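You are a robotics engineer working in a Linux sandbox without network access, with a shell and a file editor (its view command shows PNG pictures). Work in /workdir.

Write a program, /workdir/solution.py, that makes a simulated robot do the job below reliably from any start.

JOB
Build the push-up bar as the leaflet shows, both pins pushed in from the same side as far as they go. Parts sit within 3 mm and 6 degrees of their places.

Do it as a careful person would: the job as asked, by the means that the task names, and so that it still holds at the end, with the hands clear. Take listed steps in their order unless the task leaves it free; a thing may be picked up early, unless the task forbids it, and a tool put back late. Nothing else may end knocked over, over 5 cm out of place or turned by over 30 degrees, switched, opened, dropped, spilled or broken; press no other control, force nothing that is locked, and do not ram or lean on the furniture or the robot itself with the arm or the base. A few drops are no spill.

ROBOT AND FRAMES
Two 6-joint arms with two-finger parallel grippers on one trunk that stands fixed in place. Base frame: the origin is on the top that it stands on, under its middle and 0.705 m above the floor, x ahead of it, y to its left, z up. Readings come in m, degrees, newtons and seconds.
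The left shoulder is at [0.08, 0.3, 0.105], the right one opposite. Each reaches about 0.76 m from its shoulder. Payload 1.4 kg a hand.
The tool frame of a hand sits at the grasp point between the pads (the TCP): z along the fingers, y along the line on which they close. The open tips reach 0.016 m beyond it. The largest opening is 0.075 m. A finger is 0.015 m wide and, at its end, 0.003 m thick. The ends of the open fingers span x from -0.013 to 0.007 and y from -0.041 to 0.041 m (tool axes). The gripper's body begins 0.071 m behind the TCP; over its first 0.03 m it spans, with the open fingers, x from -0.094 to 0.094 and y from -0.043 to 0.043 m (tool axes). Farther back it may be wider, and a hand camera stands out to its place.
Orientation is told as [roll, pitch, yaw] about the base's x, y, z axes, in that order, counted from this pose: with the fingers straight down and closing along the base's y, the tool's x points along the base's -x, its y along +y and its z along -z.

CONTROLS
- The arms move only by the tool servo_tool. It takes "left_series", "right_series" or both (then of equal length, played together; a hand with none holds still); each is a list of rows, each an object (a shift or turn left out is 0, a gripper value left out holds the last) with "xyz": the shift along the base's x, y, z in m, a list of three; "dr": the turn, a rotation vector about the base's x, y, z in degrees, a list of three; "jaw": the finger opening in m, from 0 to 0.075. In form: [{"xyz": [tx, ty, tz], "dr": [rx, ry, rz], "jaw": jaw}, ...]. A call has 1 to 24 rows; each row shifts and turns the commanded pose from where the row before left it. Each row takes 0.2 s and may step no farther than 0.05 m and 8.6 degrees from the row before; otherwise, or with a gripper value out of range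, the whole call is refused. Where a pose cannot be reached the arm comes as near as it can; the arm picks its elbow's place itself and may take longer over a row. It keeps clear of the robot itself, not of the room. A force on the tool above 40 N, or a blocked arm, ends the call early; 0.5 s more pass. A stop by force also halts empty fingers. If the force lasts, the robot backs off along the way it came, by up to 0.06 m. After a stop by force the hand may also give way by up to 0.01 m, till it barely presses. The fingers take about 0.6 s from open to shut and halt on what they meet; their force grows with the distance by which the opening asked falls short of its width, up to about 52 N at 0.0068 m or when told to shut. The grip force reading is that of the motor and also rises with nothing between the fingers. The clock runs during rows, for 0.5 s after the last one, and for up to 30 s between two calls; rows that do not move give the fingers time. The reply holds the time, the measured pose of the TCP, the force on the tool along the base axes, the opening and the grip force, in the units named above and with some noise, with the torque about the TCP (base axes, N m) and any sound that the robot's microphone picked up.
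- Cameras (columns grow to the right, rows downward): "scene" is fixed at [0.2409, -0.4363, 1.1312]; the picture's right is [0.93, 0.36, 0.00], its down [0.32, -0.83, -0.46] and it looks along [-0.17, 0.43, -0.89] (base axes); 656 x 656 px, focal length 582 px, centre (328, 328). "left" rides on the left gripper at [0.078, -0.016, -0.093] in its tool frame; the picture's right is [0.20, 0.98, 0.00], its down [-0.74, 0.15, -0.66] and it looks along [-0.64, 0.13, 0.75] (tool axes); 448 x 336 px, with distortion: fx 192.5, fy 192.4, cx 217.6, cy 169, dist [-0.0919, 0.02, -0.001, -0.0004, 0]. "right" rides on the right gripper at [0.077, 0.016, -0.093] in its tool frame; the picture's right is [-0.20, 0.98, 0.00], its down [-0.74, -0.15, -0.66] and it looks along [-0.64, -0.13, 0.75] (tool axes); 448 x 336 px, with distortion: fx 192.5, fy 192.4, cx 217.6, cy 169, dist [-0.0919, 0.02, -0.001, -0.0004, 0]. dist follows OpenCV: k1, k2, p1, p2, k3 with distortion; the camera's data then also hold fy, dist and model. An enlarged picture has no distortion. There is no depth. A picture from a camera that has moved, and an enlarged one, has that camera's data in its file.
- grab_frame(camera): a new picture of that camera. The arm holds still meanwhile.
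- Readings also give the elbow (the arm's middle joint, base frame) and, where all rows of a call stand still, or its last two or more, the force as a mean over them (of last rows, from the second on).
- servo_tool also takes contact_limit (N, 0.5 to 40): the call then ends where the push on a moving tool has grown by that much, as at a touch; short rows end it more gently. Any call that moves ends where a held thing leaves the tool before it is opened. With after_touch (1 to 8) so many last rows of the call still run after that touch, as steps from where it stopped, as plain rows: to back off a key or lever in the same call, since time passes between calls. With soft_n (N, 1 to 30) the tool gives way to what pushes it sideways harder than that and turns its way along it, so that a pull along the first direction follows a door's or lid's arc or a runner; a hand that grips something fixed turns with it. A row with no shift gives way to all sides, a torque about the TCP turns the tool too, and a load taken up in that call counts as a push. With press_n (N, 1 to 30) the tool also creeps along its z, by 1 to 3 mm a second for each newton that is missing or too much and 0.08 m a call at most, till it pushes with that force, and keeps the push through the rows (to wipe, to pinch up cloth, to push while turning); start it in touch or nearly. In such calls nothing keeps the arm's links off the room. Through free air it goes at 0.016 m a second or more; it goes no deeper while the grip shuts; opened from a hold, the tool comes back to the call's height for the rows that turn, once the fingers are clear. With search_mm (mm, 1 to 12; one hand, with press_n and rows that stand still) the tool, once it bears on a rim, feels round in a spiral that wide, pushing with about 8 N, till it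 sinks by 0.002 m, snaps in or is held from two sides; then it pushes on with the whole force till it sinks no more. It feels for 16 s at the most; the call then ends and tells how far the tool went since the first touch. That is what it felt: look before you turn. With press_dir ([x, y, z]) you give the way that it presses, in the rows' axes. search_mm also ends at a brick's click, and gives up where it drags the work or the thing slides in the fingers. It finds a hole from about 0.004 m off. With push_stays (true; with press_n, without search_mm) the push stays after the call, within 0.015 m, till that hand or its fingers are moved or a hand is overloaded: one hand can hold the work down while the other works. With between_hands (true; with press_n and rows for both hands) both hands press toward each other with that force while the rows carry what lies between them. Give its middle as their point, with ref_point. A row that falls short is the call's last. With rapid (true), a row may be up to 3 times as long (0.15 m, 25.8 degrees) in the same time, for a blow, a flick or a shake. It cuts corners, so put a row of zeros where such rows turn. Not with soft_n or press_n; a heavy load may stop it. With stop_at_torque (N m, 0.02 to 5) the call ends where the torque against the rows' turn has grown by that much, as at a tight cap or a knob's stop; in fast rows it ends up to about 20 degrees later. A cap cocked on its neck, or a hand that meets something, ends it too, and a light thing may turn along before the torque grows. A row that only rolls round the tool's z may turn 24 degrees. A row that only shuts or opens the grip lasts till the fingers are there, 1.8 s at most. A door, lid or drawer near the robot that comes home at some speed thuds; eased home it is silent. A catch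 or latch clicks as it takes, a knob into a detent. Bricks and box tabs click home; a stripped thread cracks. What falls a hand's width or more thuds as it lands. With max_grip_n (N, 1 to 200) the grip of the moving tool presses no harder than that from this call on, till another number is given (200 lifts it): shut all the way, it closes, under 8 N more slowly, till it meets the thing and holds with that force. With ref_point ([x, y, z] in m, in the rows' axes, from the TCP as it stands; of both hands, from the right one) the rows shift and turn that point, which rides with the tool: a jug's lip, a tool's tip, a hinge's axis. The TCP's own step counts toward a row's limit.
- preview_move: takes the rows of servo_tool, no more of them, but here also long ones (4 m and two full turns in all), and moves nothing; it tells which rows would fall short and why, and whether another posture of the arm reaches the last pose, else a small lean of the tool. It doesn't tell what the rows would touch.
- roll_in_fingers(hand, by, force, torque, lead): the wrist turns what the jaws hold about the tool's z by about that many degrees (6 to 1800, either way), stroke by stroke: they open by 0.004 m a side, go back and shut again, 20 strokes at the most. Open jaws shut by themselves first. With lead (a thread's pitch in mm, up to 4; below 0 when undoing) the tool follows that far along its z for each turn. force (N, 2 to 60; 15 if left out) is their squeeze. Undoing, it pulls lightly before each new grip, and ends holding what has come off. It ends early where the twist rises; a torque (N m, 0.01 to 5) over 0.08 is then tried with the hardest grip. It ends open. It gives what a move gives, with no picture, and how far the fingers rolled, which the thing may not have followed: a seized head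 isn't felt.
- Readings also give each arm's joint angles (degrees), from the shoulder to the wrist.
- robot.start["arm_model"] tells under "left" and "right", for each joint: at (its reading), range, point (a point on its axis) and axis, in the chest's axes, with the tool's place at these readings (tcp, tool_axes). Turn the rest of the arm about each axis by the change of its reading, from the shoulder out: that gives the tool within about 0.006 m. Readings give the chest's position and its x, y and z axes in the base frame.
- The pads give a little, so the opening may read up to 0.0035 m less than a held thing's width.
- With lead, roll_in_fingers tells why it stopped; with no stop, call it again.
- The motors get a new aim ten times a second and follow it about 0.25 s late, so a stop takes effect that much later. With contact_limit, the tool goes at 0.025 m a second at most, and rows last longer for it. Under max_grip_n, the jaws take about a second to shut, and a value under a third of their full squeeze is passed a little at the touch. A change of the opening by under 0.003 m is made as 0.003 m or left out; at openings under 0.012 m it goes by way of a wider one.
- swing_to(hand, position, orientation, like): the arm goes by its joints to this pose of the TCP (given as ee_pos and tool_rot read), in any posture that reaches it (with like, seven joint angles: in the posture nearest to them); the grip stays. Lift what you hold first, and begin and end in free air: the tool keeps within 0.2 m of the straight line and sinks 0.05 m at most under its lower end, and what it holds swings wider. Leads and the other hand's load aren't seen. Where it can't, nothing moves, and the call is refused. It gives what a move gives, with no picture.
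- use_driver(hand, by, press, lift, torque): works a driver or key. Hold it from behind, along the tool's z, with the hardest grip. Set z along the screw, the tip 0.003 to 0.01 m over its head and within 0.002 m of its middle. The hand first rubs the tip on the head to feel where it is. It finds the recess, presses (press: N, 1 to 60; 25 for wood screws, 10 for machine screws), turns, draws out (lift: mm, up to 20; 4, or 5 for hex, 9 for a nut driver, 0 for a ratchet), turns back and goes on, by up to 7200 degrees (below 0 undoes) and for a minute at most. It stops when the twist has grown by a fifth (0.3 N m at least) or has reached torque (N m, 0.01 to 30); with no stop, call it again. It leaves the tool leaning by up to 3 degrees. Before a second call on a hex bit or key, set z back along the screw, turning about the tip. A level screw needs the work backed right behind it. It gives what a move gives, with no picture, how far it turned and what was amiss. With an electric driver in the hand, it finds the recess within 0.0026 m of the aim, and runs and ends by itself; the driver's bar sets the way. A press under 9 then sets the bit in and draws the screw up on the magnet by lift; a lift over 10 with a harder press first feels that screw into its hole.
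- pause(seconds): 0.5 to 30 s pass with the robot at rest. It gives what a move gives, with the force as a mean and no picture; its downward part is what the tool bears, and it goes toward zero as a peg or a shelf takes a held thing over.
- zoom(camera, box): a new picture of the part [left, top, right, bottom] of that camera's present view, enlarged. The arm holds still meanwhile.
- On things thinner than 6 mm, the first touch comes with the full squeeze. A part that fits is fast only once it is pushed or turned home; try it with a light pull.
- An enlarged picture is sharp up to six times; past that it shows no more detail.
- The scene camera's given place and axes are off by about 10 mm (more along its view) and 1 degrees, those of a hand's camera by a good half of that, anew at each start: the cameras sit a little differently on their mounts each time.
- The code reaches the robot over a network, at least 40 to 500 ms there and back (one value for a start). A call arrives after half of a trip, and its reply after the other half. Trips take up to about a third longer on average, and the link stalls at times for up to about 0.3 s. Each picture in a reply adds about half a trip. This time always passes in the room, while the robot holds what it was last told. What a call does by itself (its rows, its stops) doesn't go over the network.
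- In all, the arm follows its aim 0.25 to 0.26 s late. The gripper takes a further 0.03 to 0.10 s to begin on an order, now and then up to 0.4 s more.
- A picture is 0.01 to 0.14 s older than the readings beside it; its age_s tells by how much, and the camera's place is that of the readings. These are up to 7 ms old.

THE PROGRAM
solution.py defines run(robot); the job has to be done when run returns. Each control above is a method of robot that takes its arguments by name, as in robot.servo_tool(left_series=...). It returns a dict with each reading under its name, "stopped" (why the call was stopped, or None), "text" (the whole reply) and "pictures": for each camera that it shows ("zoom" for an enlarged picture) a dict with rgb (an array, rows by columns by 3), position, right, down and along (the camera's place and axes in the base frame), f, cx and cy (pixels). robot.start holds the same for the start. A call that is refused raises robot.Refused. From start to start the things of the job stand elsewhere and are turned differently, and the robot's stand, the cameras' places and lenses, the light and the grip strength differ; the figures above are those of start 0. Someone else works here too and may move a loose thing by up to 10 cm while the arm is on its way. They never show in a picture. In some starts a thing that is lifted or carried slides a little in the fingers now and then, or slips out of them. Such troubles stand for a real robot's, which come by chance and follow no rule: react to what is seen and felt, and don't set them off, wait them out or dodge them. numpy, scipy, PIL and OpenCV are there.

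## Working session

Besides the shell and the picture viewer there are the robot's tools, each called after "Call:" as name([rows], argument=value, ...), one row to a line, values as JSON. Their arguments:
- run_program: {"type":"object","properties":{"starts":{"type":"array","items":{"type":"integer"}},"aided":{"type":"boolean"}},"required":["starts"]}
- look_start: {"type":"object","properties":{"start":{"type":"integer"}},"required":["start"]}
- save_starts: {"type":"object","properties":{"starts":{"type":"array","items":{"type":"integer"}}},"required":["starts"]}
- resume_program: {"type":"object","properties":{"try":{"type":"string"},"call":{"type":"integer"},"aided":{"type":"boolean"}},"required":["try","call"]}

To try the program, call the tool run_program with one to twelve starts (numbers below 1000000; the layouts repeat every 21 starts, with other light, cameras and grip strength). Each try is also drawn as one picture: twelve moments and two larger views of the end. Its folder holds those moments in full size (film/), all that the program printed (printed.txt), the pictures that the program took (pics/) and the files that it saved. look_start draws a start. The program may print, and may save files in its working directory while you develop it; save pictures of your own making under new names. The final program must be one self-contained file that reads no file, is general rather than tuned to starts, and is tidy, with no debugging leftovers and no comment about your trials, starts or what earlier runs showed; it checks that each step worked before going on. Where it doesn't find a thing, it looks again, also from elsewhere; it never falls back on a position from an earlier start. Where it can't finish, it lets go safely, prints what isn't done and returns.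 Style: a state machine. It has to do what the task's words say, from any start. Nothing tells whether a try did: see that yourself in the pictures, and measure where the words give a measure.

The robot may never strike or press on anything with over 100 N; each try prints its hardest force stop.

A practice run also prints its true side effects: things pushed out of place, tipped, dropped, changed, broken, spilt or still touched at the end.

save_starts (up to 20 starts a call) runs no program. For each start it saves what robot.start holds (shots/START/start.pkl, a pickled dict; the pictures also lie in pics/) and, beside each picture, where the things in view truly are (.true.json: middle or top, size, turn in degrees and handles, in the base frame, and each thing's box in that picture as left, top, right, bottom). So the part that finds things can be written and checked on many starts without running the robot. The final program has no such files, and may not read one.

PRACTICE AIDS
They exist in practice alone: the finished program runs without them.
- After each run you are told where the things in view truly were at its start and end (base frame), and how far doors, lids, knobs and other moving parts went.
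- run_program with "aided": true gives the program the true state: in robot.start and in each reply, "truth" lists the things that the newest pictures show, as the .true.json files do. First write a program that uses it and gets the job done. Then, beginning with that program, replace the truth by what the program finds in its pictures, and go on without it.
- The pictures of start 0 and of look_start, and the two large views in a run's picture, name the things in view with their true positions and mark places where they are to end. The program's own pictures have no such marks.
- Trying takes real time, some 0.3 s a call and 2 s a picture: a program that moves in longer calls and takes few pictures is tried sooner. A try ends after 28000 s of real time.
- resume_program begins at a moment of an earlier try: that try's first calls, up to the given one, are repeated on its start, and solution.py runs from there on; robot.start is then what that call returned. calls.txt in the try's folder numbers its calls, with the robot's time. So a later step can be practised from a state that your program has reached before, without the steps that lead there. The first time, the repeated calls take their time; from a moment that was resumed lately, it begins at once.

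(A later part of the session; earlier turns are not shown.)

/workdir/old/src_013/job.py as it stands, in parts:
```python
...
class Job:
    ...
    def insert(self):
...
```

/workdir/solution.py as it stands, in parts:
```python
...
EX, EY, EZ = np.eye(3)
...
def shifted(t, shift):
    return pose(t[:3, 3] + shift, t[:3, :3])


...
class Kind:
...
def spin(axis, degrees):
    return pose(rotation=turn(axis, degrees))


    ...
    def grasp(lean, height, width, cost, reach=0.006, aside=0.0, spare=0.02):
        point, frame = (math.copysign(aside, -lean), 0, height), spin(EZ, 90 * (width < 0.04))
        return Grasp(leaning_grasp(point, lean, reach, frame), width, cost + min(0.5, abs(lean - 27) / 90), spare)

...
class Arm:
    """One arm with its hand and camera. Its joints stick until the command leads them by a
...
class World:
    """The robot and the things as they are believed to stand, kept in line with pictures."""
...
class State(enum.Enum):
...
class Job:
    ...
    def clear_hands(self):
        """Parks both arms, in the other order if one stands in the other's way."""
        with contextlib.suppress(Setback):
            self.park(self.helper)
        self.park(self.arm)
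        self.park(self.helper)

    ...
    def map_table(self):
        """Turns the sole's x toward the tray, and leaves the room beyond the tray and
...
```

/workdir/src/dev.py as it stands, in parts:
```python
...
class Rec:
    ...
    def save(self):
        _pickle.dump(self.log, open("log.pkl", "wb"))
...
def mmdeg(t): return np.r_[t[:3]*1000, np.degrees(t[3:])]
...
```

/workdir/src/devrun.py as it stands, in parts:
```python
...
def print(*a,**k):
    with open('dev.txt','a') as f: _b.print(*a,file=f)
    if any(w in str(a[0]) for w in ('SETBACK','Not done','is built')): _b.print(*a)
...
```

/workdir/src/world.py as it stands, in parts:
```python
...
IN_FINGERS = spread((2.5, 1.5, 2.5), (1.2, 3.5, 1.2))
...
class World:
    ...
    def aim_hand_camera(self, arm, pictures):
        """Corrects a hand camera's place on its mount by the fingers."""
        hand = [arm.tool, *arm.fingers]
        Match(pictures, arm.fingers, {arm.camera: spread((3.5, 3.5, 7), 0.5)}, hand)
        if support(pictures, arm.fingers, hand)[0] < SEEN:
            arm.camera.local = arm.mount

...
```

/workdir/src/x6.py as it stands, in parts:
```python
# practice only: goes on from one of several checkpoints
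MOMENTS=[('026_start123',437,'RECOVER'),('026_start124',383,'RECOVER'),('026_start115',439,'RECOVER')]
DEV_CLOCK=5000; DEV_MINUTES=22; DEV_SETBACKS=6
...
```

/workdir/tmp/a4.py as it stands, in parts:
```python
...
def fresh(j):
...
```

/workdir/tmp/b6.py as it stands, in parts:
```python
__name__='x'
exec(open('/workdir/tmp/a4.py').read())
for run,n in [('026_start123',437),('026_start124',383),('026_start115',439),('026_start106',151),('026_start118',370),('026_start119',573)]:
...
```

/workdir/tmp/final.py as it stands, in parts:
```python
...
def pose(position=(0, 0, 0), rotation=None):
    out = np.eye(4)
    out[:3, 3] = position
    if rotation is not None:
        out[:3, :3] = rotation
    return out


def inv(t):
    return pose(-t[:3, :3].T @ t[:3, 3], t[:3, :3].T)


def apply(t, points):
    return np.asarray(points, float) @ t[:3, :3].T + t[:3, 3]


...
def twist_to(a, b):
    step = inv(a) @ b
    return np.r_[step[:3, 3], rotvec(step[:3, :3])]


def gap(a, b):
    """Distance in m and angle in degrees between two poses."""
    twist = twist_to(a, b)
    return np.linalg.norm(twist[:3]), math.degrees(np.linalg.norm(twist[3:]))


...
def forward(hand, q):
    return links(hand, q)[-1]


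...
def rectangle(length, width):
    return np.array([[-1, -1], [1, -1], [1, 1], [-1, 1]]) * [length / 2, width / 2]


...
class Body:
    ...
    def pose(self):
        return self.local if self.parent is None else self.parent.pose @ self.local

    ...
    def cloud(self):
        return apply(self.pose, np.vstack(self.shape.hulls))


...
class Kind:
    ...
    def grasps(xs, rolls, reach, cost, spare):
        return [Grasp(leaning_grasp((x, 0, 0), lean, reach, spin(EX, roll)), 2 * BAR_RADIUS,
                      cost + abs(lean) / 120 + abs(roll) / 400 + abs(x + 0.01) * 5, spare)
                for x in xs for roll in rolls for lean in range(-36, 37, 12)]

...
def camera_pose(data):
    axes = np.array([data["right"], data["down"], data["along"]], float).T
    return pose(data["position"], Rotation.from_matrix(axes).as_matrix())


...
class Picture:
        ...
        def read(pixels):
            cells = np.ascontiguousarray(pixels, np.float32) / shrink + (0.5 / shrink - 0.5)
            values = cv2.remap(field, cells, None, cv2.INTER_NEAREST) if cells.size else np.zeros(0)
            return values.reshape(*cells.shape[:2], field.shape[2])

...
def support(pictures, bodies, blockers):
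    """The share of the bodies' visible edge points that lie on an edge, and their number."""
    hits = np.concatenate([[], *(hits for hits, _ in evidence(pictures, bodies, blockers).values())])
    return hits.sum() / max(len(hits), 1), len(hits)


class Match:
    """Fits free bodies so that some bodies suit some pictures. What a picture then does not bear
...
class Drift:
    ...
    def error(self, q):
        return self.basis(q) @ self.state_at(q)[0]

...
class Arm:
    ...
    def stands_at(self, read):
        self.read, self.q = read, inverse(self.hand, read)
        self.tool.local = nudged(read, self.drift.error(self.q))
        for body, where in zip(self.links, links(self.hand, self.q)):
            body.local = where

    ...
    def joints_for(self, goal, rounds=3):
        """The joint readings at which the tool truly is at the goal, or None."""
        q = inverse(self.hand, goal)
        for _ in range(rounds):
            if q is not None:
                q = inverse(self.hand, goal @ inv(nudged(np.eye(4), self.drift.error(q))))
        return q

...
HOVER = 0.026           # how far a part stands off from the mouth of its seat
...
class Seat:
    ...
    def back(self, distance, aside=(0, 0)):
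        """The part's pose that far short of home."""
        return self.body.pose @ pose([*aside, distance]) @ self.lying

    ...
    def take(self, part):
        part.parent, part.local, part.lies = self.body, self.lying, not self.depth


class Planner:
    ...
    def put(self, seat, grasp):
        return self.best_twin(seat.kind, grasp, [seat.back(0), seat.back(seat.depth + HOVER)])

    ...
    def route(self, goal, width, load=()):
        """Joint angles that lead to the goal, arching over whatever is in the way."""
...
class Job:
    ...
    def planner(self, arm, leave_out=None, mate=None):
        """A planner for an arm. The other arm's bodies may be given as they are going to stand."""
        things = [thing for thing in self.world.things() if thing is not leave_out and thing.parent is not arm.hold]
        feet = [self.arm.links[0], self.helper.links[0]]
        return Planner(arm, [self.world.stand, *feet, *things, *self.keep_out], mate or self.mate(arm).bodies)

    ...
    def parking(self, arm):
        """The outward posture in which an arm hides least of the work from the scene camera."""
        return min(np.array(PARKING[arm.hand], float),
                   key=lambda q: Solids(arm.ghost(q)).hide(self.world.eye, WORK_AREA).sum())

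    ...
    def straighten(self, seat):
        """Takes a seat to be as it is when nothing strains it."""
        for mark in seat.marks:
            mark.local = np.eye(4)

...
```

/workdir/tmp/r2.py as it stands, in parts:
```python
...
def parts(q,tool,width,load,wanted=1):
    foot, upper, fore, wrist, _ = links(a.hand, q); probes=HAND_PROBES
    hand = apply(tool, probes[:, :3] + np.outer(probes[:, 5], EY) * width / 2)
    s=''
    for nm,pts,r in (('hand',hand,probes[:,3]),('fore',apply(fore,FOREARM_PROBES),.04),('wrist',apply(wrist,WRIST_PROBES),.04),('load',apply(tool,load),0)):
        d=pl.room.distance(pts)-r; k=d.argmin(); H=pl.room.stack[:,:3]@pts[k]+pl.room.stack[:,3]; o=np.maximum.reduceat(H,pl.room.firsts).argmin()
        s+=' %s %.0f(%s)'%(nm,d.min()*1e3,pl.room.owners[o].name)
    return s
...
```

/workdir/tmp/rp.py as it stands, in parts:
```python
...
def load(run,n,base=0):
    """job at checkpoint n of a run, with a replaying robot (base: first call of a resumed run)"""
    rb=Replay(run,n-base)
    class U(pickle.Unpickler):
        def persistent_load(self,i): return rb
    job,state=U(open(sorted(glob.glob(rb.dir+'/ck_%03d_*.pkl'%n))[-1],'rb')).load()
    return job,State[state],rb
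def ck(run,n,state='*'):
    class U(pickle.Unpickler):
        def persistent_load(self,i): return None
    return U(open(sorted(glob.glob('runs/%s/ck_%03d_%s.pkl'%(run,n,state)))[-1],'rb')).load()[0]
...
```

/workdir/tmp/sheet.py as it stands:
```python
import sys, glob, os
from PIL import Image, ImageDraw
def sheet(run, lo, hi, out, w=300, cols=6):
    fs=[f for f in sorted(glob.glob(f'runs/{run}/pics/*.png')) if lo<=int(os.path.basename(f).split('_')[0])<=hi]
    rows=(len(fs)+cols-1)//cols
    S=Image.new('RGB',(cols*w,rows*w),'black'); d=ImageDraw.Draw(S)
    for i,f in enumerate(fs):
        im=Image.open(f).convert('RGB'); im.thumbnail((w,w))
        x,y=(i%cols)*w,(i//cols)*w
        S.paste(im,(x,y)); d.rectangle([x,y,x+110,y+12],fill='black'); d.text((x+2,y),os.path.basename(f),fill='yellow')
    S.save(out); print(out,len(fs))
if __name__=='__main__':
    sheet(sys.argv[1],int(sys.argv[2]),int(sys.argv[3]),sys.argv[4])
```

```bash
cd /workdir; cat tmp/lib.py; ls runs/026_start124/ck_* | tr '\n' ' '; cat > tmp/f1.py <<'EOF'
__name__='x'
exec(open('/workdir/tmp/a4.py').read())
def state(pic):
    j=fresh(ck('026_start124',383,'RECOVER')); w=j.world
    print('sole',w.sole.pose[:3,3],'tray',w.tray.pose[:3,3])
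    for s,p in zip(j.seats[:4],w.parts[:4]):
        s.part=p; s.take(p); w.known.add(p); j.straighten(s)
    j.seats[4].part=None
    j.arm,j.helper=w.arms['left'],w.arms['right']
    for a in w.arms.values(): a.failures=[]
    j.helper.stands_at(forward('right',j.parking(j.helper)))
    a=j.arm
    l=json.load(open('runs/031_start229/pics/000_left.json'))
    a.stands_at(camera_pose(json.load(open('runs/031_start229/pics/%d_zoom.json'%pic)))@inv(a.mount)); a.width=0.016
    return j
j=state(336); a=j.arm; w=j.world
print('q',a.q,'tool',a.tool.pose,'drift',mmdeg(a.drift.error(a.q)))
pin=w.parts[4]; w.known.add(pin); j.part=pin; seat=j.seats[4]
for g in pin.kind.grasps:
    lean=round(math.degrees(math.atan2(g.pose[0,2],-g.pose[2,2])))
    a.hold.local=np.eye(4); pin.parent=a.hold; pin.local=inv(g.pose); j.grasp=g
    pl=j.planner(a); r,tw=pl.put(seat,g); out='lean %4d pin z %s put %.2f'%(lean,pin.pose[:3,2],r)
    if tw is not None:
        goal=seat.back(seat.depth+HOVER)@tw@g.pose; q=a.joints_for(goal); load=apply(inv(a.tool.pose),pin.cloud())
        try: pl.route(q,a.width,load); out+=' route ok'
        except Setback as e: out+=' '+str(e)
        out+=' q %s'%q.round()
    print(out)
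EOF
python3 tmp/f1.py
```

```text
import os,json,pickle,glob,sys,time
os.chdir('/workdir')
exec(''.join(open('src/%s.py'%n).read() for n in 'head kin shapes kinds vis find arm world plan job dev'.split() if os.path.exists('src/%s.py'%n)))
def montage(ims,n,path,w=None):
    if w: ims=[cv2.resize(i,(w,int(i.shape[0]*w/i.shape[1])),interpolation=cv2.INTER_AREA) for i in ims]
    H=max(i.shape[0] for i in ims); W=max(i.shape[1] for i in ims)
    ims=[np.pad(i,((0,H-i.shape[0]),(0,W-i.shape[1]),(0,0))) for i in ims]
    while len(ims)%n: ims.append(ims[0]*0)
    cv2.imwrite(path,np.vstack([np.hstack(ims[k:k+n]) for k in range(0,len(ims),n)]))
runs/026_start124/ck_009_SURVEY.pkl runs/026_start124/ck_017_FETCH.pkl runs/026_start124/ck_022_FETCH.pkl runs/026_start124/ck_037_CARRY.pkl runs/026_start124/ck_058_FETCH.pkl runs/026_start124/ck_073_CARRY.pkl runs/026_start124/ck_075_CARRY.pkl runs/026_start124/ck_075_RECOVER.pkl runs/026_start124/ck_113_FETCH.pkl runs/026_start124/ck_131_RECOVER.pkl runs/026_start124/ck_133_SURVEY.pkl runs/026_start124/ck_144_FETCH.pkl runs/026_start124/ck_158_CARRY.pkl runs/026_start124/ck_182_FETCH.pkl runs/026_start124/ck_196_RECOVER.pkl runs/026_start124/ck_198_SURVEY.pkl runs/026_start124/ck_208_FETCH.pkl runs/026_start124/ck_222_CARRY.pkl runs/026_start124/ck_235_FETCH.pkl runs/026_start124/ck_251_CARRY.pkl runs/026_start124/ck_315_FETCH.pkl runs/026_start124/ck_330_CARRY.pkl runs/026_start124/ck_333_RECOVER.pkl runs/026_start124/ck_334_SURVEY.pkl runs/026_start124/ck_356_FETCH.pkl runs/026_start124/ck_361_RECOVER.pkl runs/026_start124/ck_362_SURVEY.pkl runs/026_start124/ck_383_RECOVER.pkl runs/026_start124/ck_383_SURVEY.pkl runs/026_start124/ck_402_RECOVER.pkl runs/026_start124/ck_402_SURVEY.pkl sole [0.22 0.03 0.02] tray [0.48 0.27 0.  ]
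q [ 45.3   -8.25 126.95  60.89 101.05  67.09] tool [[-0.86 -0.48  0.18  0.2 ]
 [-0.47  0.88  0.08  0.13]
 [-0.2  -0.02 -0.98  0.06]
 [ 0.    0.    0.    1.  ]] drift [  8.74 -12.68  -4.72   3.73  -1.01  -7.26]
lean -110 pin z [-0.74 -0.42 -0.52] put -1.00
lean -100 pin z [-0.81 -0.45 -0.37] put -1.00
lean  -90 pin z [-0.86 -0.47 -0.2 ] put -1.00
lean  -75 pin z [-0.88 -0.48  0.06] put -1.00
lean  -60 pin z [-0.84 -0.45  0.32] put -1.00
lean  -52 pin z [-0.79 -0.42  0.45] put -1.00
lean  -45 pin z [-0.74 -0.39  0.55] put -1.00
lean    0 pin z [-0.18 -0.08  0.98] put -1.00
lean   45 pin z [0.48 0.28 0.83] put -1.00
lean   52 pin z [0.56 0.32 0.76] put -1.00
lean   60 pin z [0.65 0.37 0.66] put -1.00
lean   75 pin z [0.78 0.44 0.45] put -1.00
lean   83 pin z [0.83 0.46 0.32] put -1.00
lean   90 pin z [0.86 0.47 0.2 ] put -1.00
lean   97 pin z [0.87 0.48 0.08] put 0.88 route ok q [ 55.  43.  54.  77. 119. -14.]
lean  104 pin z [ 0.88  0.48 -0.04] put 0.68 route ok q [ 55.  33.  70.  63. 118. -18.]
lean  111 pin z [ 0.87  0.47 -0.16] put 0.09 route ok q [ 55.  26.  82.  50. 116. -21.]
lean  118 pin z [ 0.84  0.45 -0.28] put -1.00
```

```bash
cd /workdir; python3 tmp/sheet.py 031_start229 455 530 tmp/sb/229b.png; cat > tmp/f2.py <<'EOF'
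exec(open('/workdir/tmp/f1.py').read().split('j=state(336)')[0])
def pic(n,cam):
    d=json.load(open('runs/031_start229/pics/%03d_zoom.json'%n)); d['rgb']=cv2.imread('runs/031_start229/pics/%03d_zoom.png'%n)[:,:,::-1].copy()
    return Picture(d,cam)
j=state(336); w=j.world; a=j.arm
a.camera.local=a.mount
hand=[a.tool,*a.fingers]
for side,f in zip((-1,1),a.fingers): f.local=pose([0,side*0.0751/2,0])
w.aim_hand_camera(a,[pic(1,a.camera),pic(2,a.camera)]) if os.path.exists('runs/031_start229/pics/001_zoom.png') and os.path.exists('runs/031_start229/pics/002_zoom.png') else print(sorted(os.listdir('runs/031_start229/pics'))[:24])
EOF
python3 tmp/f2.py
```

```text
tmp/sb/229b.png 48
sole [0.22 0.03 0.02] tray [0.48 0.27 0.  ]
['000_left.json', '000_left.png', '000_right.json', '000_right.png', '000_scene.json', '000_scene.png', '002_zoom.json', '002_zoom.png', '005_zoom.json', '005_zoom.png', '007_zoom.json', '007_zoom.png', '010_zoom.json', '010_zoom.png', '011_scene.json', '011_scene.png', '012_scene.json', '012_scene.png', '013_zoom.json', '013_zoom.png', '014_zoom.json', '014_zoom.png', '015_zoom.json', '015_zoom.png']
```

View /workdir/tmp/sb/229b.png

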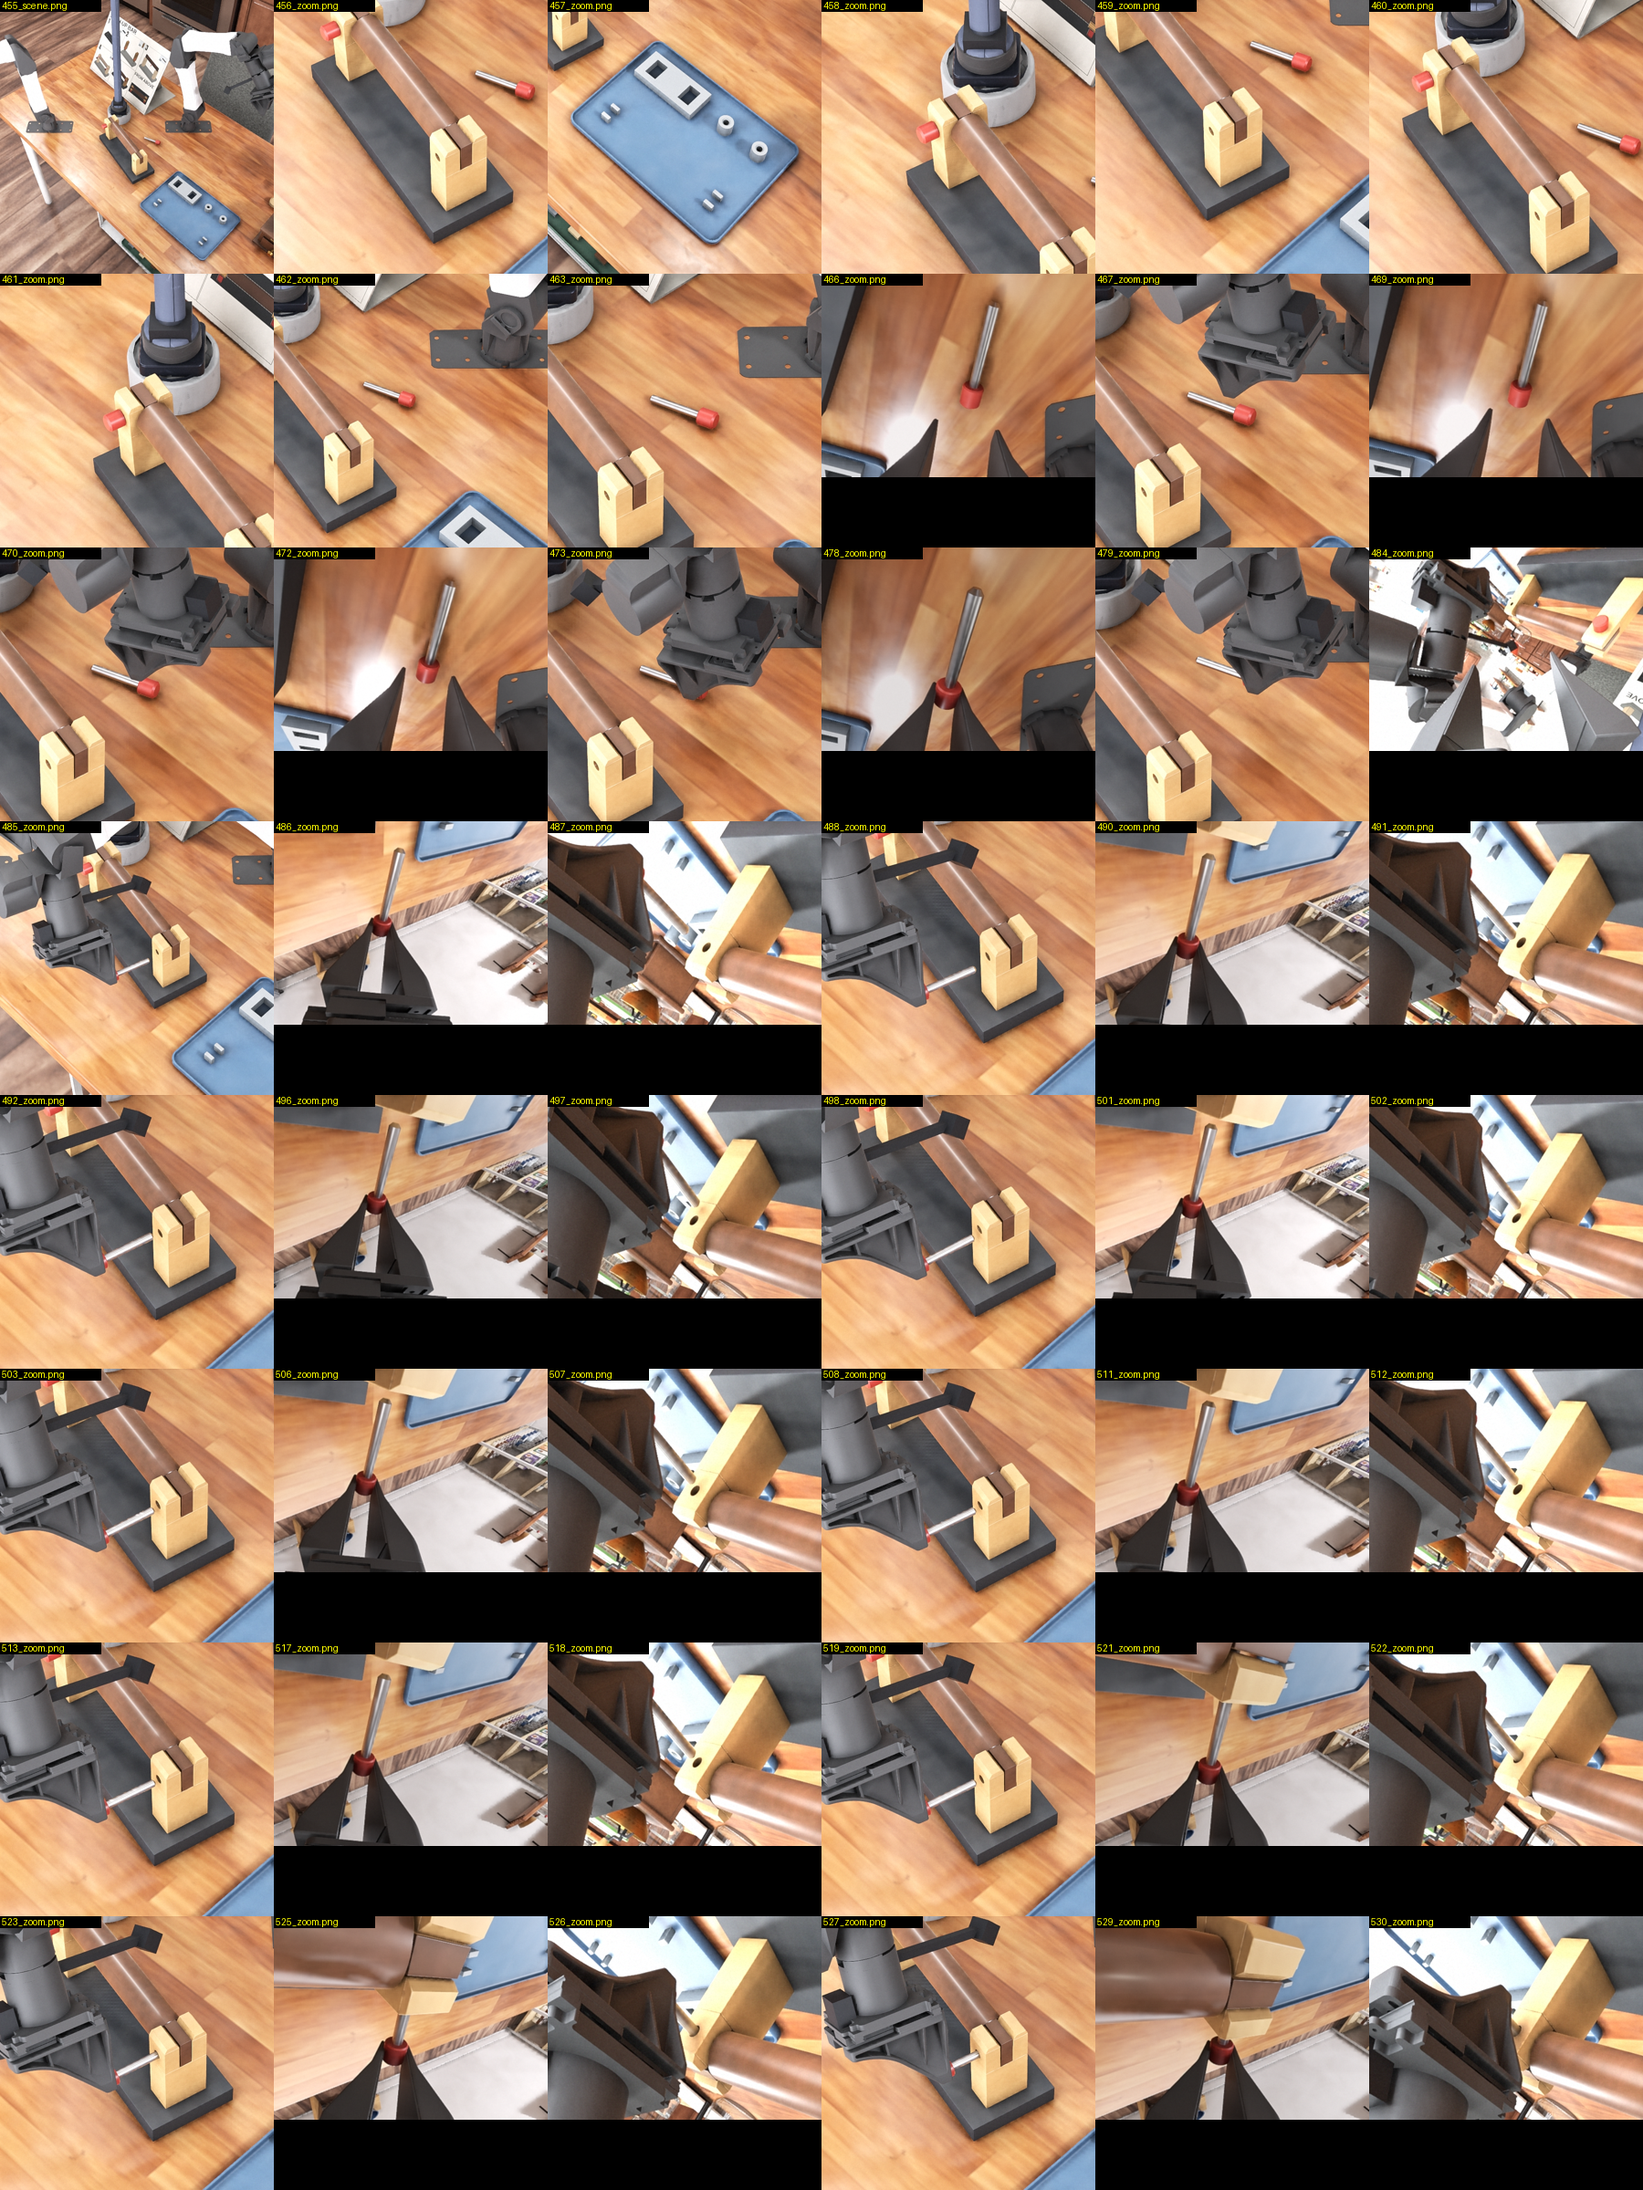

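```bash
cd /workdir; cat > tmp/f2.py <<'EOF'
exec(open('/workdir/tmp/f1.py').read().split('j=state(336)')[0])
def pic(n,cam):
    d=json.load(open('runs/031_start229/pics/%03d_zoom.json'%n)); d['rgb']=cv2.imread('runs/031_start229/pics/%03d_zoom.png'%n)[:,:,::-1].copy()
    return Picture(d,cam)
j=state(336); w=j.world; a=j.arm
a.camera.local=a.mount
for side,f in zip((-1,1),a.fingers): f.local=pose([0,side*0.0751/2,0])
w.aim_hand_camera(a,[pic(2,a.camera),pic(5,a.camera)]); print('mount',mmdeg(twist_to(a.mount,a.camera.local)))
for side,f in zip((-1,1),a.fingers): f.local=pose([0,side*0.0165/2,0])
pin=w.parts[4]; w.known.add(pin); j.part=pin; seat=j.seats[4]
for n in (336,367,398,416,478,490):
    p=pic(n,a.camera); out=[]
    for g in pin.kind.grasps[-5:]:
        a.hold.local=np.eye(4); pin.parent=a.hold; pin.local=inv(g.pose); bl=[a.tool,*a.fingers,pin]
        sag=np.r_[0.012*a.hold.pose[2,:3],np.zeros(3)]
        Match([p],[pin],{a.hold:IN_FINGERS+np.outer(sag,sag)},bl)
        G=inv(pin.pose)@a.tool.pose
        out.append('%d->%.1f (%.1f mm, %.2f)'%(round(math.degrees(math.atan2(g.pose[0,2],-g.pose[2,2]))),math.degrees(math.atan2(G[0,2],-G[2,2])),1000*gap(a.hold.local,np.eye(4))[0],support([p],[pin],bl)[0]))
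    print(n,*out,sep='  ')
EOF
python3 tmp/f2.py
```

```text
sole [0.22 0.03 0.02] tray [0.48 0.27 0.  ]
mount [ 1.32  4.58  1.94 -0.37 -0.05 -0.14]
336  90->89.1 (0.7 mm, 0.91)  97->89.6 (0.6 mm, 0.92)  104->89.6 (1.4 mm, 0.92)  111->93.8 (1.9 mm, 0.88)  118->93.0 (2.9 mm, 0.88)
367  90->89.5 (1.0 mm, 0.91)  97->90.2 (1.4 mm, 0.92)  104->97.1 (5.1 mm, 0.89)  111->96.9 (7.8 mm, 0.87)  118->90.1 (4.4 mm, 0.91)
398  90->90.4 (3.3 mm, 0.91)  97->91.8 (1.6 mm, 0.90)  104->91.4 (2.2 mm, 0.90)  111->95.1 (3.2 mm, 0.87)  118->91.8 (3.2 mm, 0.92)
416  90->88.0 (1.7 mm, 0.94)  97->88.2 (1.1 mm, 0.94)  104->88.7 (1.4 mm, 0.93)  111->96.5 (2.4 mm, 0.89)  118->88.4 (3.4 mm, 0.94)
478  90->97.4 (2.0 mm, 0.99)  97->97.7 (1.9 mm, 0.99)  104->98.0 (2.3 mm, 0.98)  111->98.2 (3.0 mm, 0.99)  118->98.2 (3.8 mm, 0.99)
490  90->92.5 (1.8 mm, 0.94)  97->93.2 (1.9 mm, 0.96)  104->93.6 (2.5 mm, 0.97)  111->93.6 (3.4 mm, 0.97)  118->93.5 (4.2 mm, 0.97)
```

```bash
cd /workdir; python3 - <<'EOF'
import glob,os
for run in sorted(glob.glob('runs/03[01]_*')):
    L=[l.split() for l in open(run+'/calls.txt') if l[0].isdigit()]
    g=[i for i,l in enumerate(L) if l[3]=='grab_frame'][2:-1]
    sw=[l[0] for l in L if l[3]=='swing_to']
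    if g or sw: print(run,'swing_to at',sw)
    for i in g:
        print('   ',L[i][0],' '.join(('%s%.1f'%(L[k][3][:2],float(L[k][1])-float(L[k-1][1])) if L[k][3]!='zoom' else 'z') for k in range(i-15,i+1)))
EOF
python3 - <<'EOF'
import sys; sys.path.insert(0,'/workdir/tmp')
import os; os.chdir('/workdir')
from PIL import Image, ImageDraw
items=[('030_start51',36),('030_start51',41),('030_start51',42),('031_start237',92),('031_start237',98),('031_start237',99),('031_start237',123),('031_start237',129),('031_start237',130),('031_start237',155),('031_start237',159),('031_start237',168)]
w=560;S=Image.new('RGB',(3*w,4*470));d=ImageDraw.Draw(S)
for i,(r,n) in enumerate(items):
    im=Image.open(f'runs/{r}/pics/{n:03d}_zoom.png').convert('RGB');im=im.resize((w,int(w*im.height/im.width)));im.thumbnail((w,470));x,y=(i%3)*w,(i//3)*470
    S.paste(im,(x,y));d.rectangle([x,y,x+130,y+12],fill='black');d.text((x+2,y),f'{r} {n}',fill='yellow')
S.save('tmp/sb/up.png')
EOF
```

```text
runs/030_start46 swing_to at ['270']
    273 z se4.1 z se3.0 z z se2.7 se0.9 se2.2 z z se4.3 sw0.7 se1.0 se5.1 gr0.0
runs/030_start51 swing_to at []
    41 se2.5 z z se3.3 z se2.4 se1.6 se2.3 z z se3.0 se2.0 se2.7 se5.7 se1.3 gr0.3
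runs/030_start53 swing_to at ['222']
    226 z z se4.9 z z se3.8 se1.2 se2.4 z z se3.2 sw1.0 se1.2 se5.7 se1.0 gr0.3
    254 se5.8 se4.0 z z se3.9 z z se4.4 z se4.1 se1.4 se1.2 se2.6 se6.0 se4.0 gr0.3
    277 se10.0 se4.0 z z se3.4 z z se4.3 z se3.6 se1.6 se2.0 se2.5 se5.7 se4.0 gr0.2
runs/030_start55 swing_to at ['212']
    216 se7.8 z se3.0 z se3.0 z se3.1 se1.0 se2.1 z se5.4 sw0.8 se1.2 se5.4 se1.3 gr0.1
    328 se4.1 z z se2.9 se1.2 se0.9 se2.4 z z se7.3 se2.9 z z se5.0 se5.6 gr0.0
runs/031_start215 swing_to at ['104', '301']
    109 z se4.5 z z se3.5 z z se3.3 se1.4 se2.5 sw0.8 se1.2 se2.4 se5.5 se3.8 gr0.0
    306 z se2.5 z z se2.5 z z se2.0 se1.0 se2.2 sw0.7 se1.3 se2.4 se5.5 se2.2 gr0.1
runs/031_start216 swing_to at ['103']
    106 se2.3 z z se2.6 z z se2.0 se1.1 se2.3 z z se3.5 sw0.9 se1.2 se5.4 gr0.2
runs/031_start227 swing_to at ['179']
    183 z se31.2 se3.0 z se3.2 z se3.9 z se2.7 se1.0 se2.4 sw0.9 se1.0 se2.5 se5.4 gr0.1
    210 z z z z z se31.8 z se2.9 z se2.6 z se2.1 se1.1 se2.2 z gr1.1
runs/031_start229 swing_to at ['144', '408']
    148 z z se2.6 z z se2.5 z z se2.5 se1.0 se2.3 sw0.8 se1.0 se2.4 se4.2 gr0.1
    299 z z se7.4 z z se4.0 z z se4.3 z se2.9 se1.0 se2.2 z z gr0.7
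    329 z z se6.0 z z se5.4 z z se4.2 z se3.6 se1.0 se2.2 z z gr1.1
    359 z z se5.5 z z se4.7 z z se3.8 z se3.5 se1.0 se2.1 z z gr1.4
    366 z se3.8 z se3.5 se1.0 se2.1 z z gr1.4 z z z z z z gr0.4
    379 z z gr0.4 z z z z z z se7.6 se1.4 z se2.3 se5.6 se1.0 gr0.0
    413 z se3.7 z z se3.3 z z se3.3 se1.0 se2.3 sw0.8 se1.2 se2.4 se5.4 se1.8 gr0.1
runs/031_start233 swing_to at ['116']
    120 z z se2.9 z z se2.9 z z se3.8 se1.7 se2.4 sw1.0 se1.4 se2.6 se5.4 gr0.3
runs/031_start237 swing_to at []
    87 se2.8 z z se2.9 z z se2.3 se1.1 se2.2 z z se3.0 se1.5 se3.0 se5.6 gr0.2
    114 se2.3 z z se3.1 z z se2.3 se1.0 se2.3 z z se2.9 se1.8 se3.1 se5.6 gr0.2
    141 z se2.9 z z se4.2 z se2.2 se1.6 se2.2 z se2.2 se1.1 se2.6 se5.6 se1.4 gr0.1
```

View /workdir/tmp/sb/up.png

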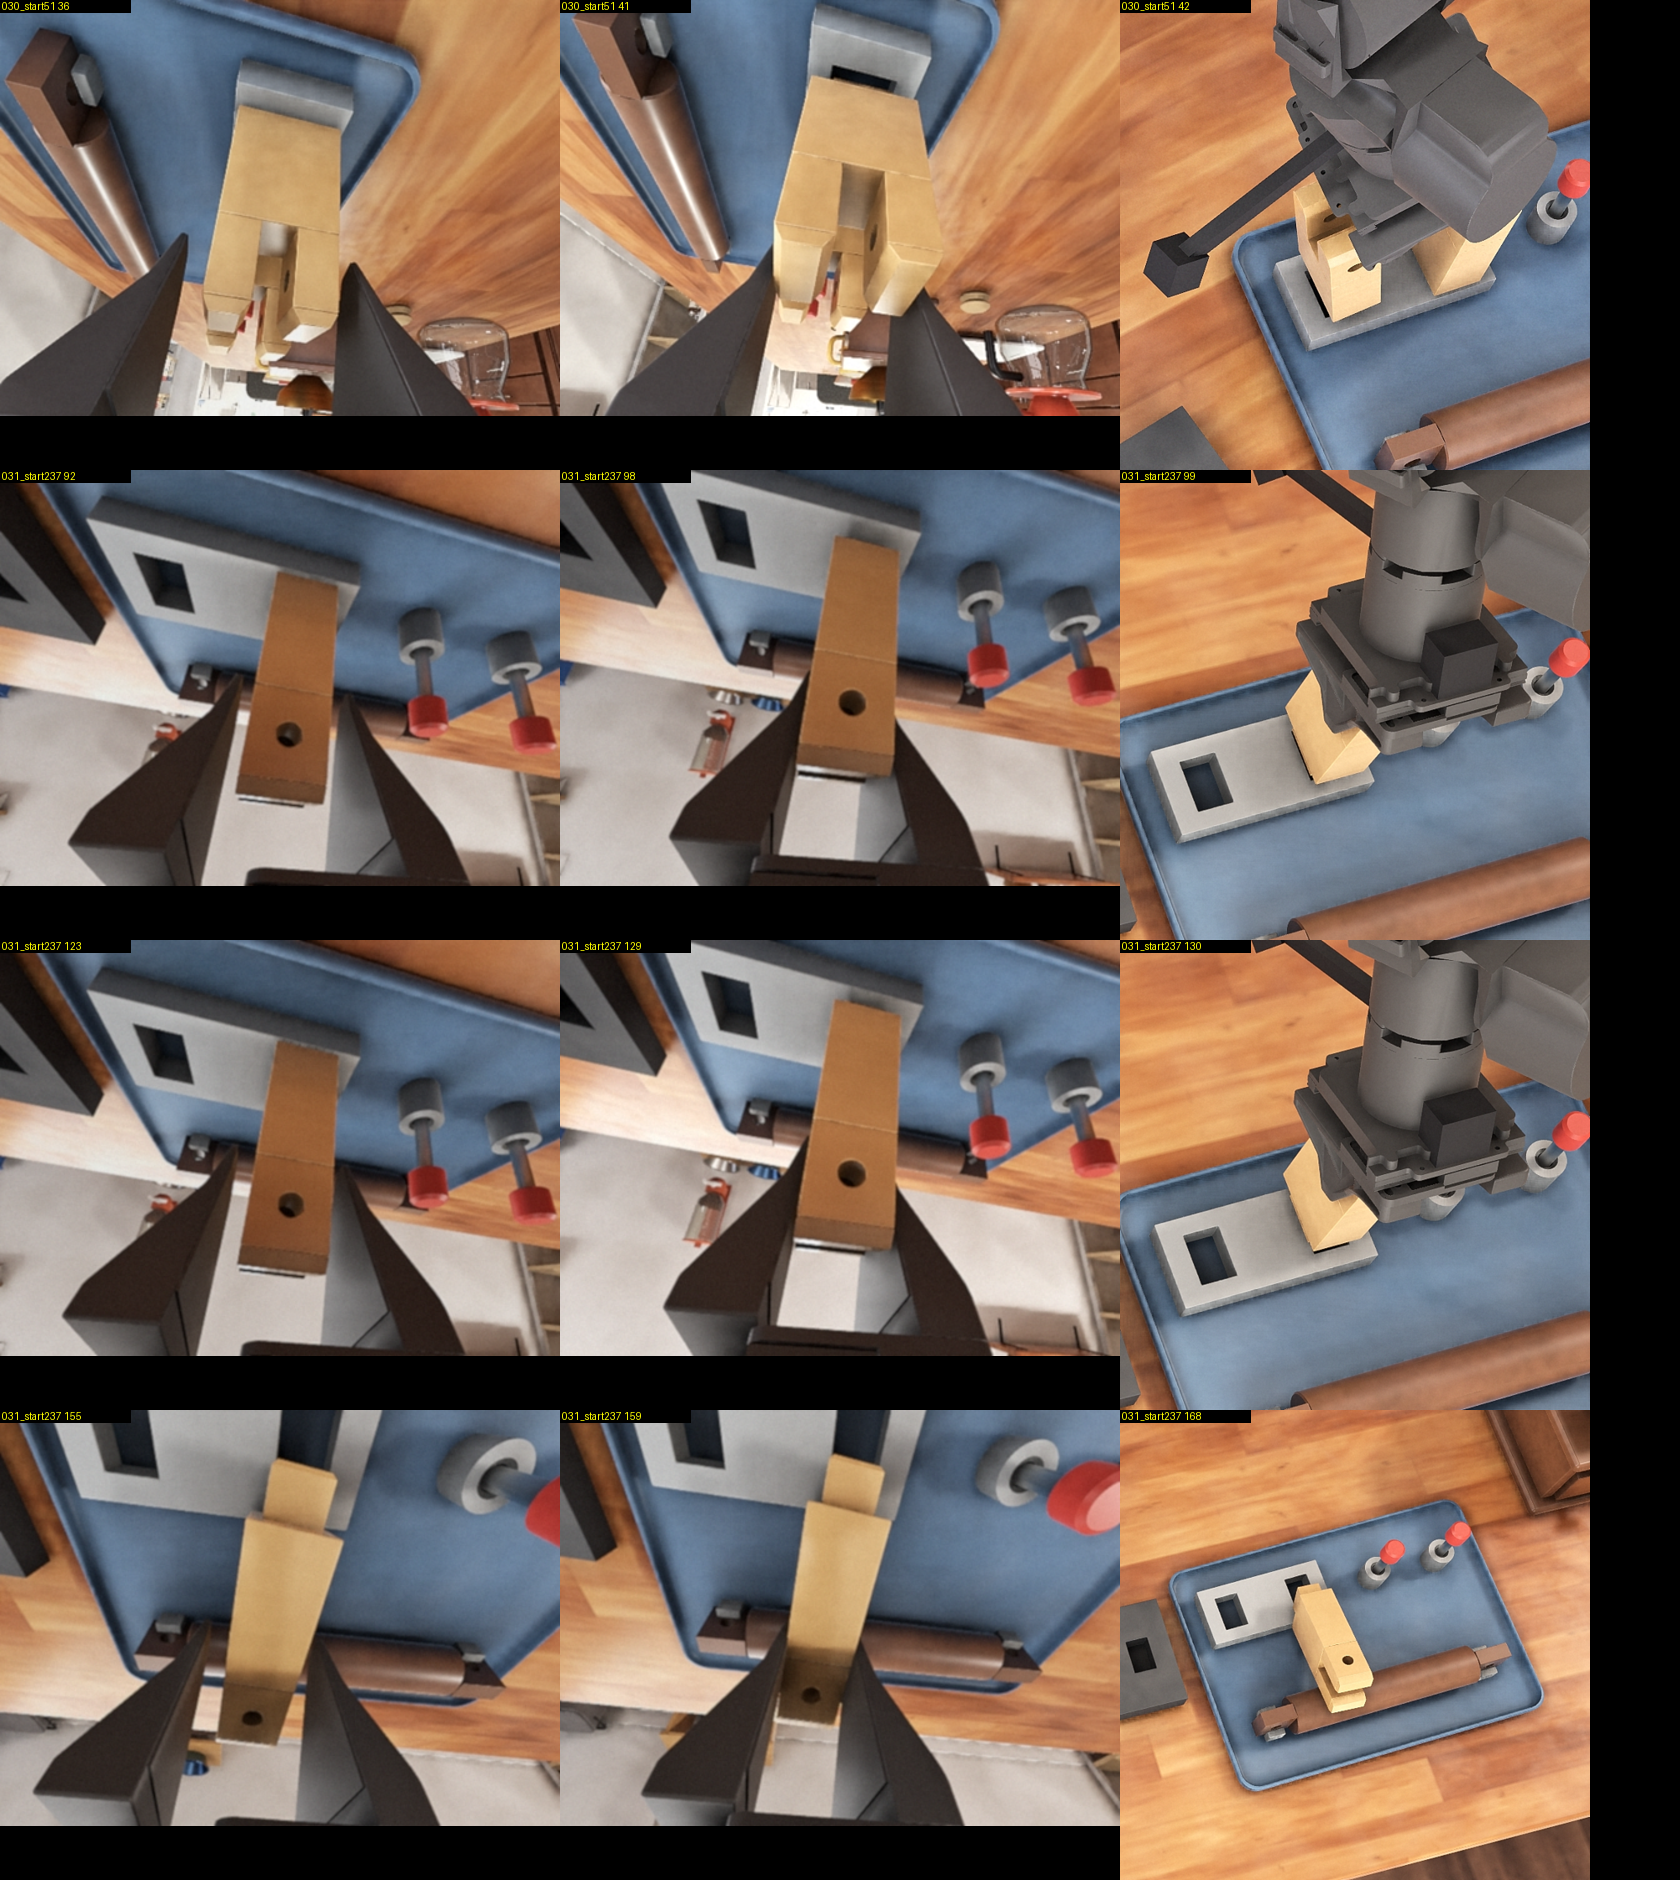

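```bash
cd /workdir; python3 -c "
import json,glob
print(json.load(open(glob.glob('shots/19/pics/*scene.true.json')[0]))[:2] if isinstance(json.load(open(glob.glob('shots/19/pics/*scene.true.json')[0])),list) else json.load(open(glob.glob('shots/19/pics/*scene.true.json')[0])).keys())"
cat > tmp/dry.py <<'EOF'
"""kinematic dry run of the pins' planning, with the pin tilted in the fingers"""
import os,sys,json,pickle,glob,time
os.chdir('/workdir')
exec(open(sys.argv[1]).read())
def layout(k):
    t=json.load(open(glob.glob('shots/%d/pics/*scene.true.json'%k)[0])); t=t if isinstance(t,list) else next(v for v in t.values() if isinstance(v,list))
    get=lambda n:next(o for o in t if o['name']==n)
    return [(o['centre'][:2],next(v for kk,v in o.items() if 'turn' in kk or 'yaw' in kk)) for o in (get('bar sole'),get('bar tray'))]
class Robot:
    class Refused(Exception): pass
def follow(self,path,free=True): self.stands_at(forward(self.hand,path[-1]))
def grip(self,opening):
    self.shut=opening==0; self.width=J.grasp.width if self.shut else min(opening,0.075)
Arm.follow=follow; Arm.grip=grip; Arm.relax=Arm.rebase=lambda self:None
World.look=lambda *a:[]
Job.watch=lambda self:True
Job.take_stock=lambda self:self.clear_hands()
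_lift=Job.lift
def lift(self):
    s=_lift(self); self.arm.hold.local=spin(EY,BIAS); return s
Job.lift=lift
for k in eval(sys.argv[2]):
  for BIAS in eval(sys.argv[3]):
    rb=Robot(); rb.start=pickle.load(open('shots/%d/start.pkl'%k,'rb')); J=j=Job(rb); w=j.world; rng=np.random.default_rng(k)
    for t,(xy,yaw) in zip((w.sole,w.tray),layout(k)):
        t.local=shifted(spin(EZ,yaw)@t.kind.restings[0],np.r_[xy,0]); w.known.add(t)
    j.map_table()
    for a in w.arms.values():
        a.drift.mean=rng.multivariate_normal(np.zeros(24),a.drift.at_first); a.drift.q=a.q; a.stands_at(forward(a.hand,j.parking(a)))
    for s,p in zip(j.seats[:3],w.parts): s.part=p; s.take(p)
    t0=time.process_time(); said=[]; print_=print
    import builtins; globals()['print']=lambda *a:said.append(a[0]); j.run(State.CHOOSE); globals()['print']=builtins.print
    print(k,BIAS,'ok' if 'built' in said[-1] else 'FAIL','detours',j.detours,'setbacks',len(j.setbacks),sorted(set(map(str,j.setbacks))),'%.0fs'%(time.process_time()-t0),flush=True)
EOF
cp solution.py tmp/final_030.py; OMP_NUM_THREADS=1 timeout 500 python3 tmp/dry.py tmp/final_030.py "[19]" "[0,7,-7]"
```

```text
dict_keys(['time_s', 'things'])
19 0 ok detours 2 setbacks 0 [] 7s
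19 7 ok detours 2 setbacks 2 ['the place for the pin is out of reach'] 8s
19 -7 ok detours 2 setbacks 0 [] 8s
```

```bash
cd /workdir; export OMP_NUM_THREADS=1 OPENBLAS_NUM_THREADS=1; (timeout 560 python3 tmp/dry.py tmp/final_030.py "range(20)" "[8]" > tmp/dry_old_p.txt 2>&1 & timeout 560 python3 tmp/dry.py tmp/final_030.py "range(20)" "[-8]" > tmp/dry_old_m.txt 2>&1; wait); cat tmp/dry_old_p.txt tmp/dry_old_m.txt
```

```text
0 8 ok detours 2 setbacks 0 [] 7s
1 8 ok detours 2 setbacks 0 [] 8s
2 8 ok detours 2 setbacks 2 ['the place for the pin is out of reach'] 13s
3 8 ok detours 2 setbacks 2 ['the place for the pin is out of reach'] 46s
4 8 ok detours 2 setbacks 2 ['the place for the pin is out of reach'] 6s
5 8 ok detours 2 setbacks 0 [] 5s
6 8 ok detours 2 setbacks 0 [] 5s
7 8 ok detours 2 setbacks 0 [] 5s
8 8 ok detours 2 setbacks 0 [] 5s
9 8 ok detours 2 setbacks 0 [] 5s
10 8 ok detours 2 setbacks 3 ['no clear way for the left arm', 'the place for the pin is out of reach'] 15s
11 8 ok detours 2 setbacks 2 ['the place for the pin is out of reach'] 8s
12 8 ok detours 2 setbacks 0 [] 7s
13 8 ok detours 2 setbacks 0 [] 8s
14 8 ok detours 2 setbacks 2 ['the place for the pin is out of reach'] 10s
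15 8 ok detours 2 setbacks 2 ['the place for the pin is out of reach'] 8s
16 8 ok detours 2 setbacks 2 ['the place for the pin is out of reach'] 7s
0 -8 ok detours 2 setbacks 0 [] 7s
1 -8 ok detours 2 setbacks 0 [] 8s
2 -8 FAIL detours 16 setbacks 31 ['no way to bring the pin to its place', 'the place for the pin is out of reach'] 48s
3 -8 FAIL detours 15 setbacks 31 ['the place for the pin is out of reach'] 89s
4 -8 FAIL detours 16 setbacks 31 ['no way to bring the pin to its place', 'the place for the pin is out of reach'] 32s
5 -8 FAIL detours 16 setbacks 31 ['no way to bring the pin to its place', 'the place for the pin is out of reach'] 31s
6 -8 FAIL detours 16 setbacks 31 ['the place for the pin is out of reach'] 41s
7 -8 ok detours 2 setbacks 0 [] 5s
8 -8 ok detours 2 setbacks 4 ['the place for the pin is out of reach'] 14s
9 -8 FAIL detours 16 setbacks 31 ['no way to bring the pin to its place', 'the place for the pin is out of reach'] 36s
10 -8 FAIL detours 16 setbacks 31 ['the place for the pin is out of reach'] 95s
11 -8 ok detours 2 setbacks 0 [] 5s
12 -8 ok detours 2 setbacks 0 [] 9s
13 -8 FAIL detours 16 setbacks 31 ['the place for the pin is out of reach'] 108s
```

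```bash
cd /workdir; pgrep -af dry.py; cmp solution.py tmp/final_030.py && echo "solution.py is the tested build"; diff -rq src old/src_030; grep -n "out of reach\" % self.part.name" -B8 -A6 src/job.py
```

```text
solution.py is the tested build
129-            grasps.append(replace(self.grasp, pose=inv(self.part.local), cost=0.5))
130-        return grasps
131-
132-    def hover(self, target):
133-        """Takes the held part through free air to just before a target."""
134-        twins = (self.planner(self.arm).put(target, grasp)[1] for grasp in self.held_grasps())
135-        twin = next((twin for twin in twins if twin is not None), None)
136-        if twin is None:
137:            raise Setback("the place for the %s is out of reach" % self.part.name)
138-        self.part.local = self.part.local @ inv(twin)
139-        goal, self.way_out = self.tool_at(target.back(target.depth + HOVER)), None
140-        self.travel(self.arm, goal)
141-        self.target, self.way_out = target, goal
142-
143-    def open_hand(self):
```

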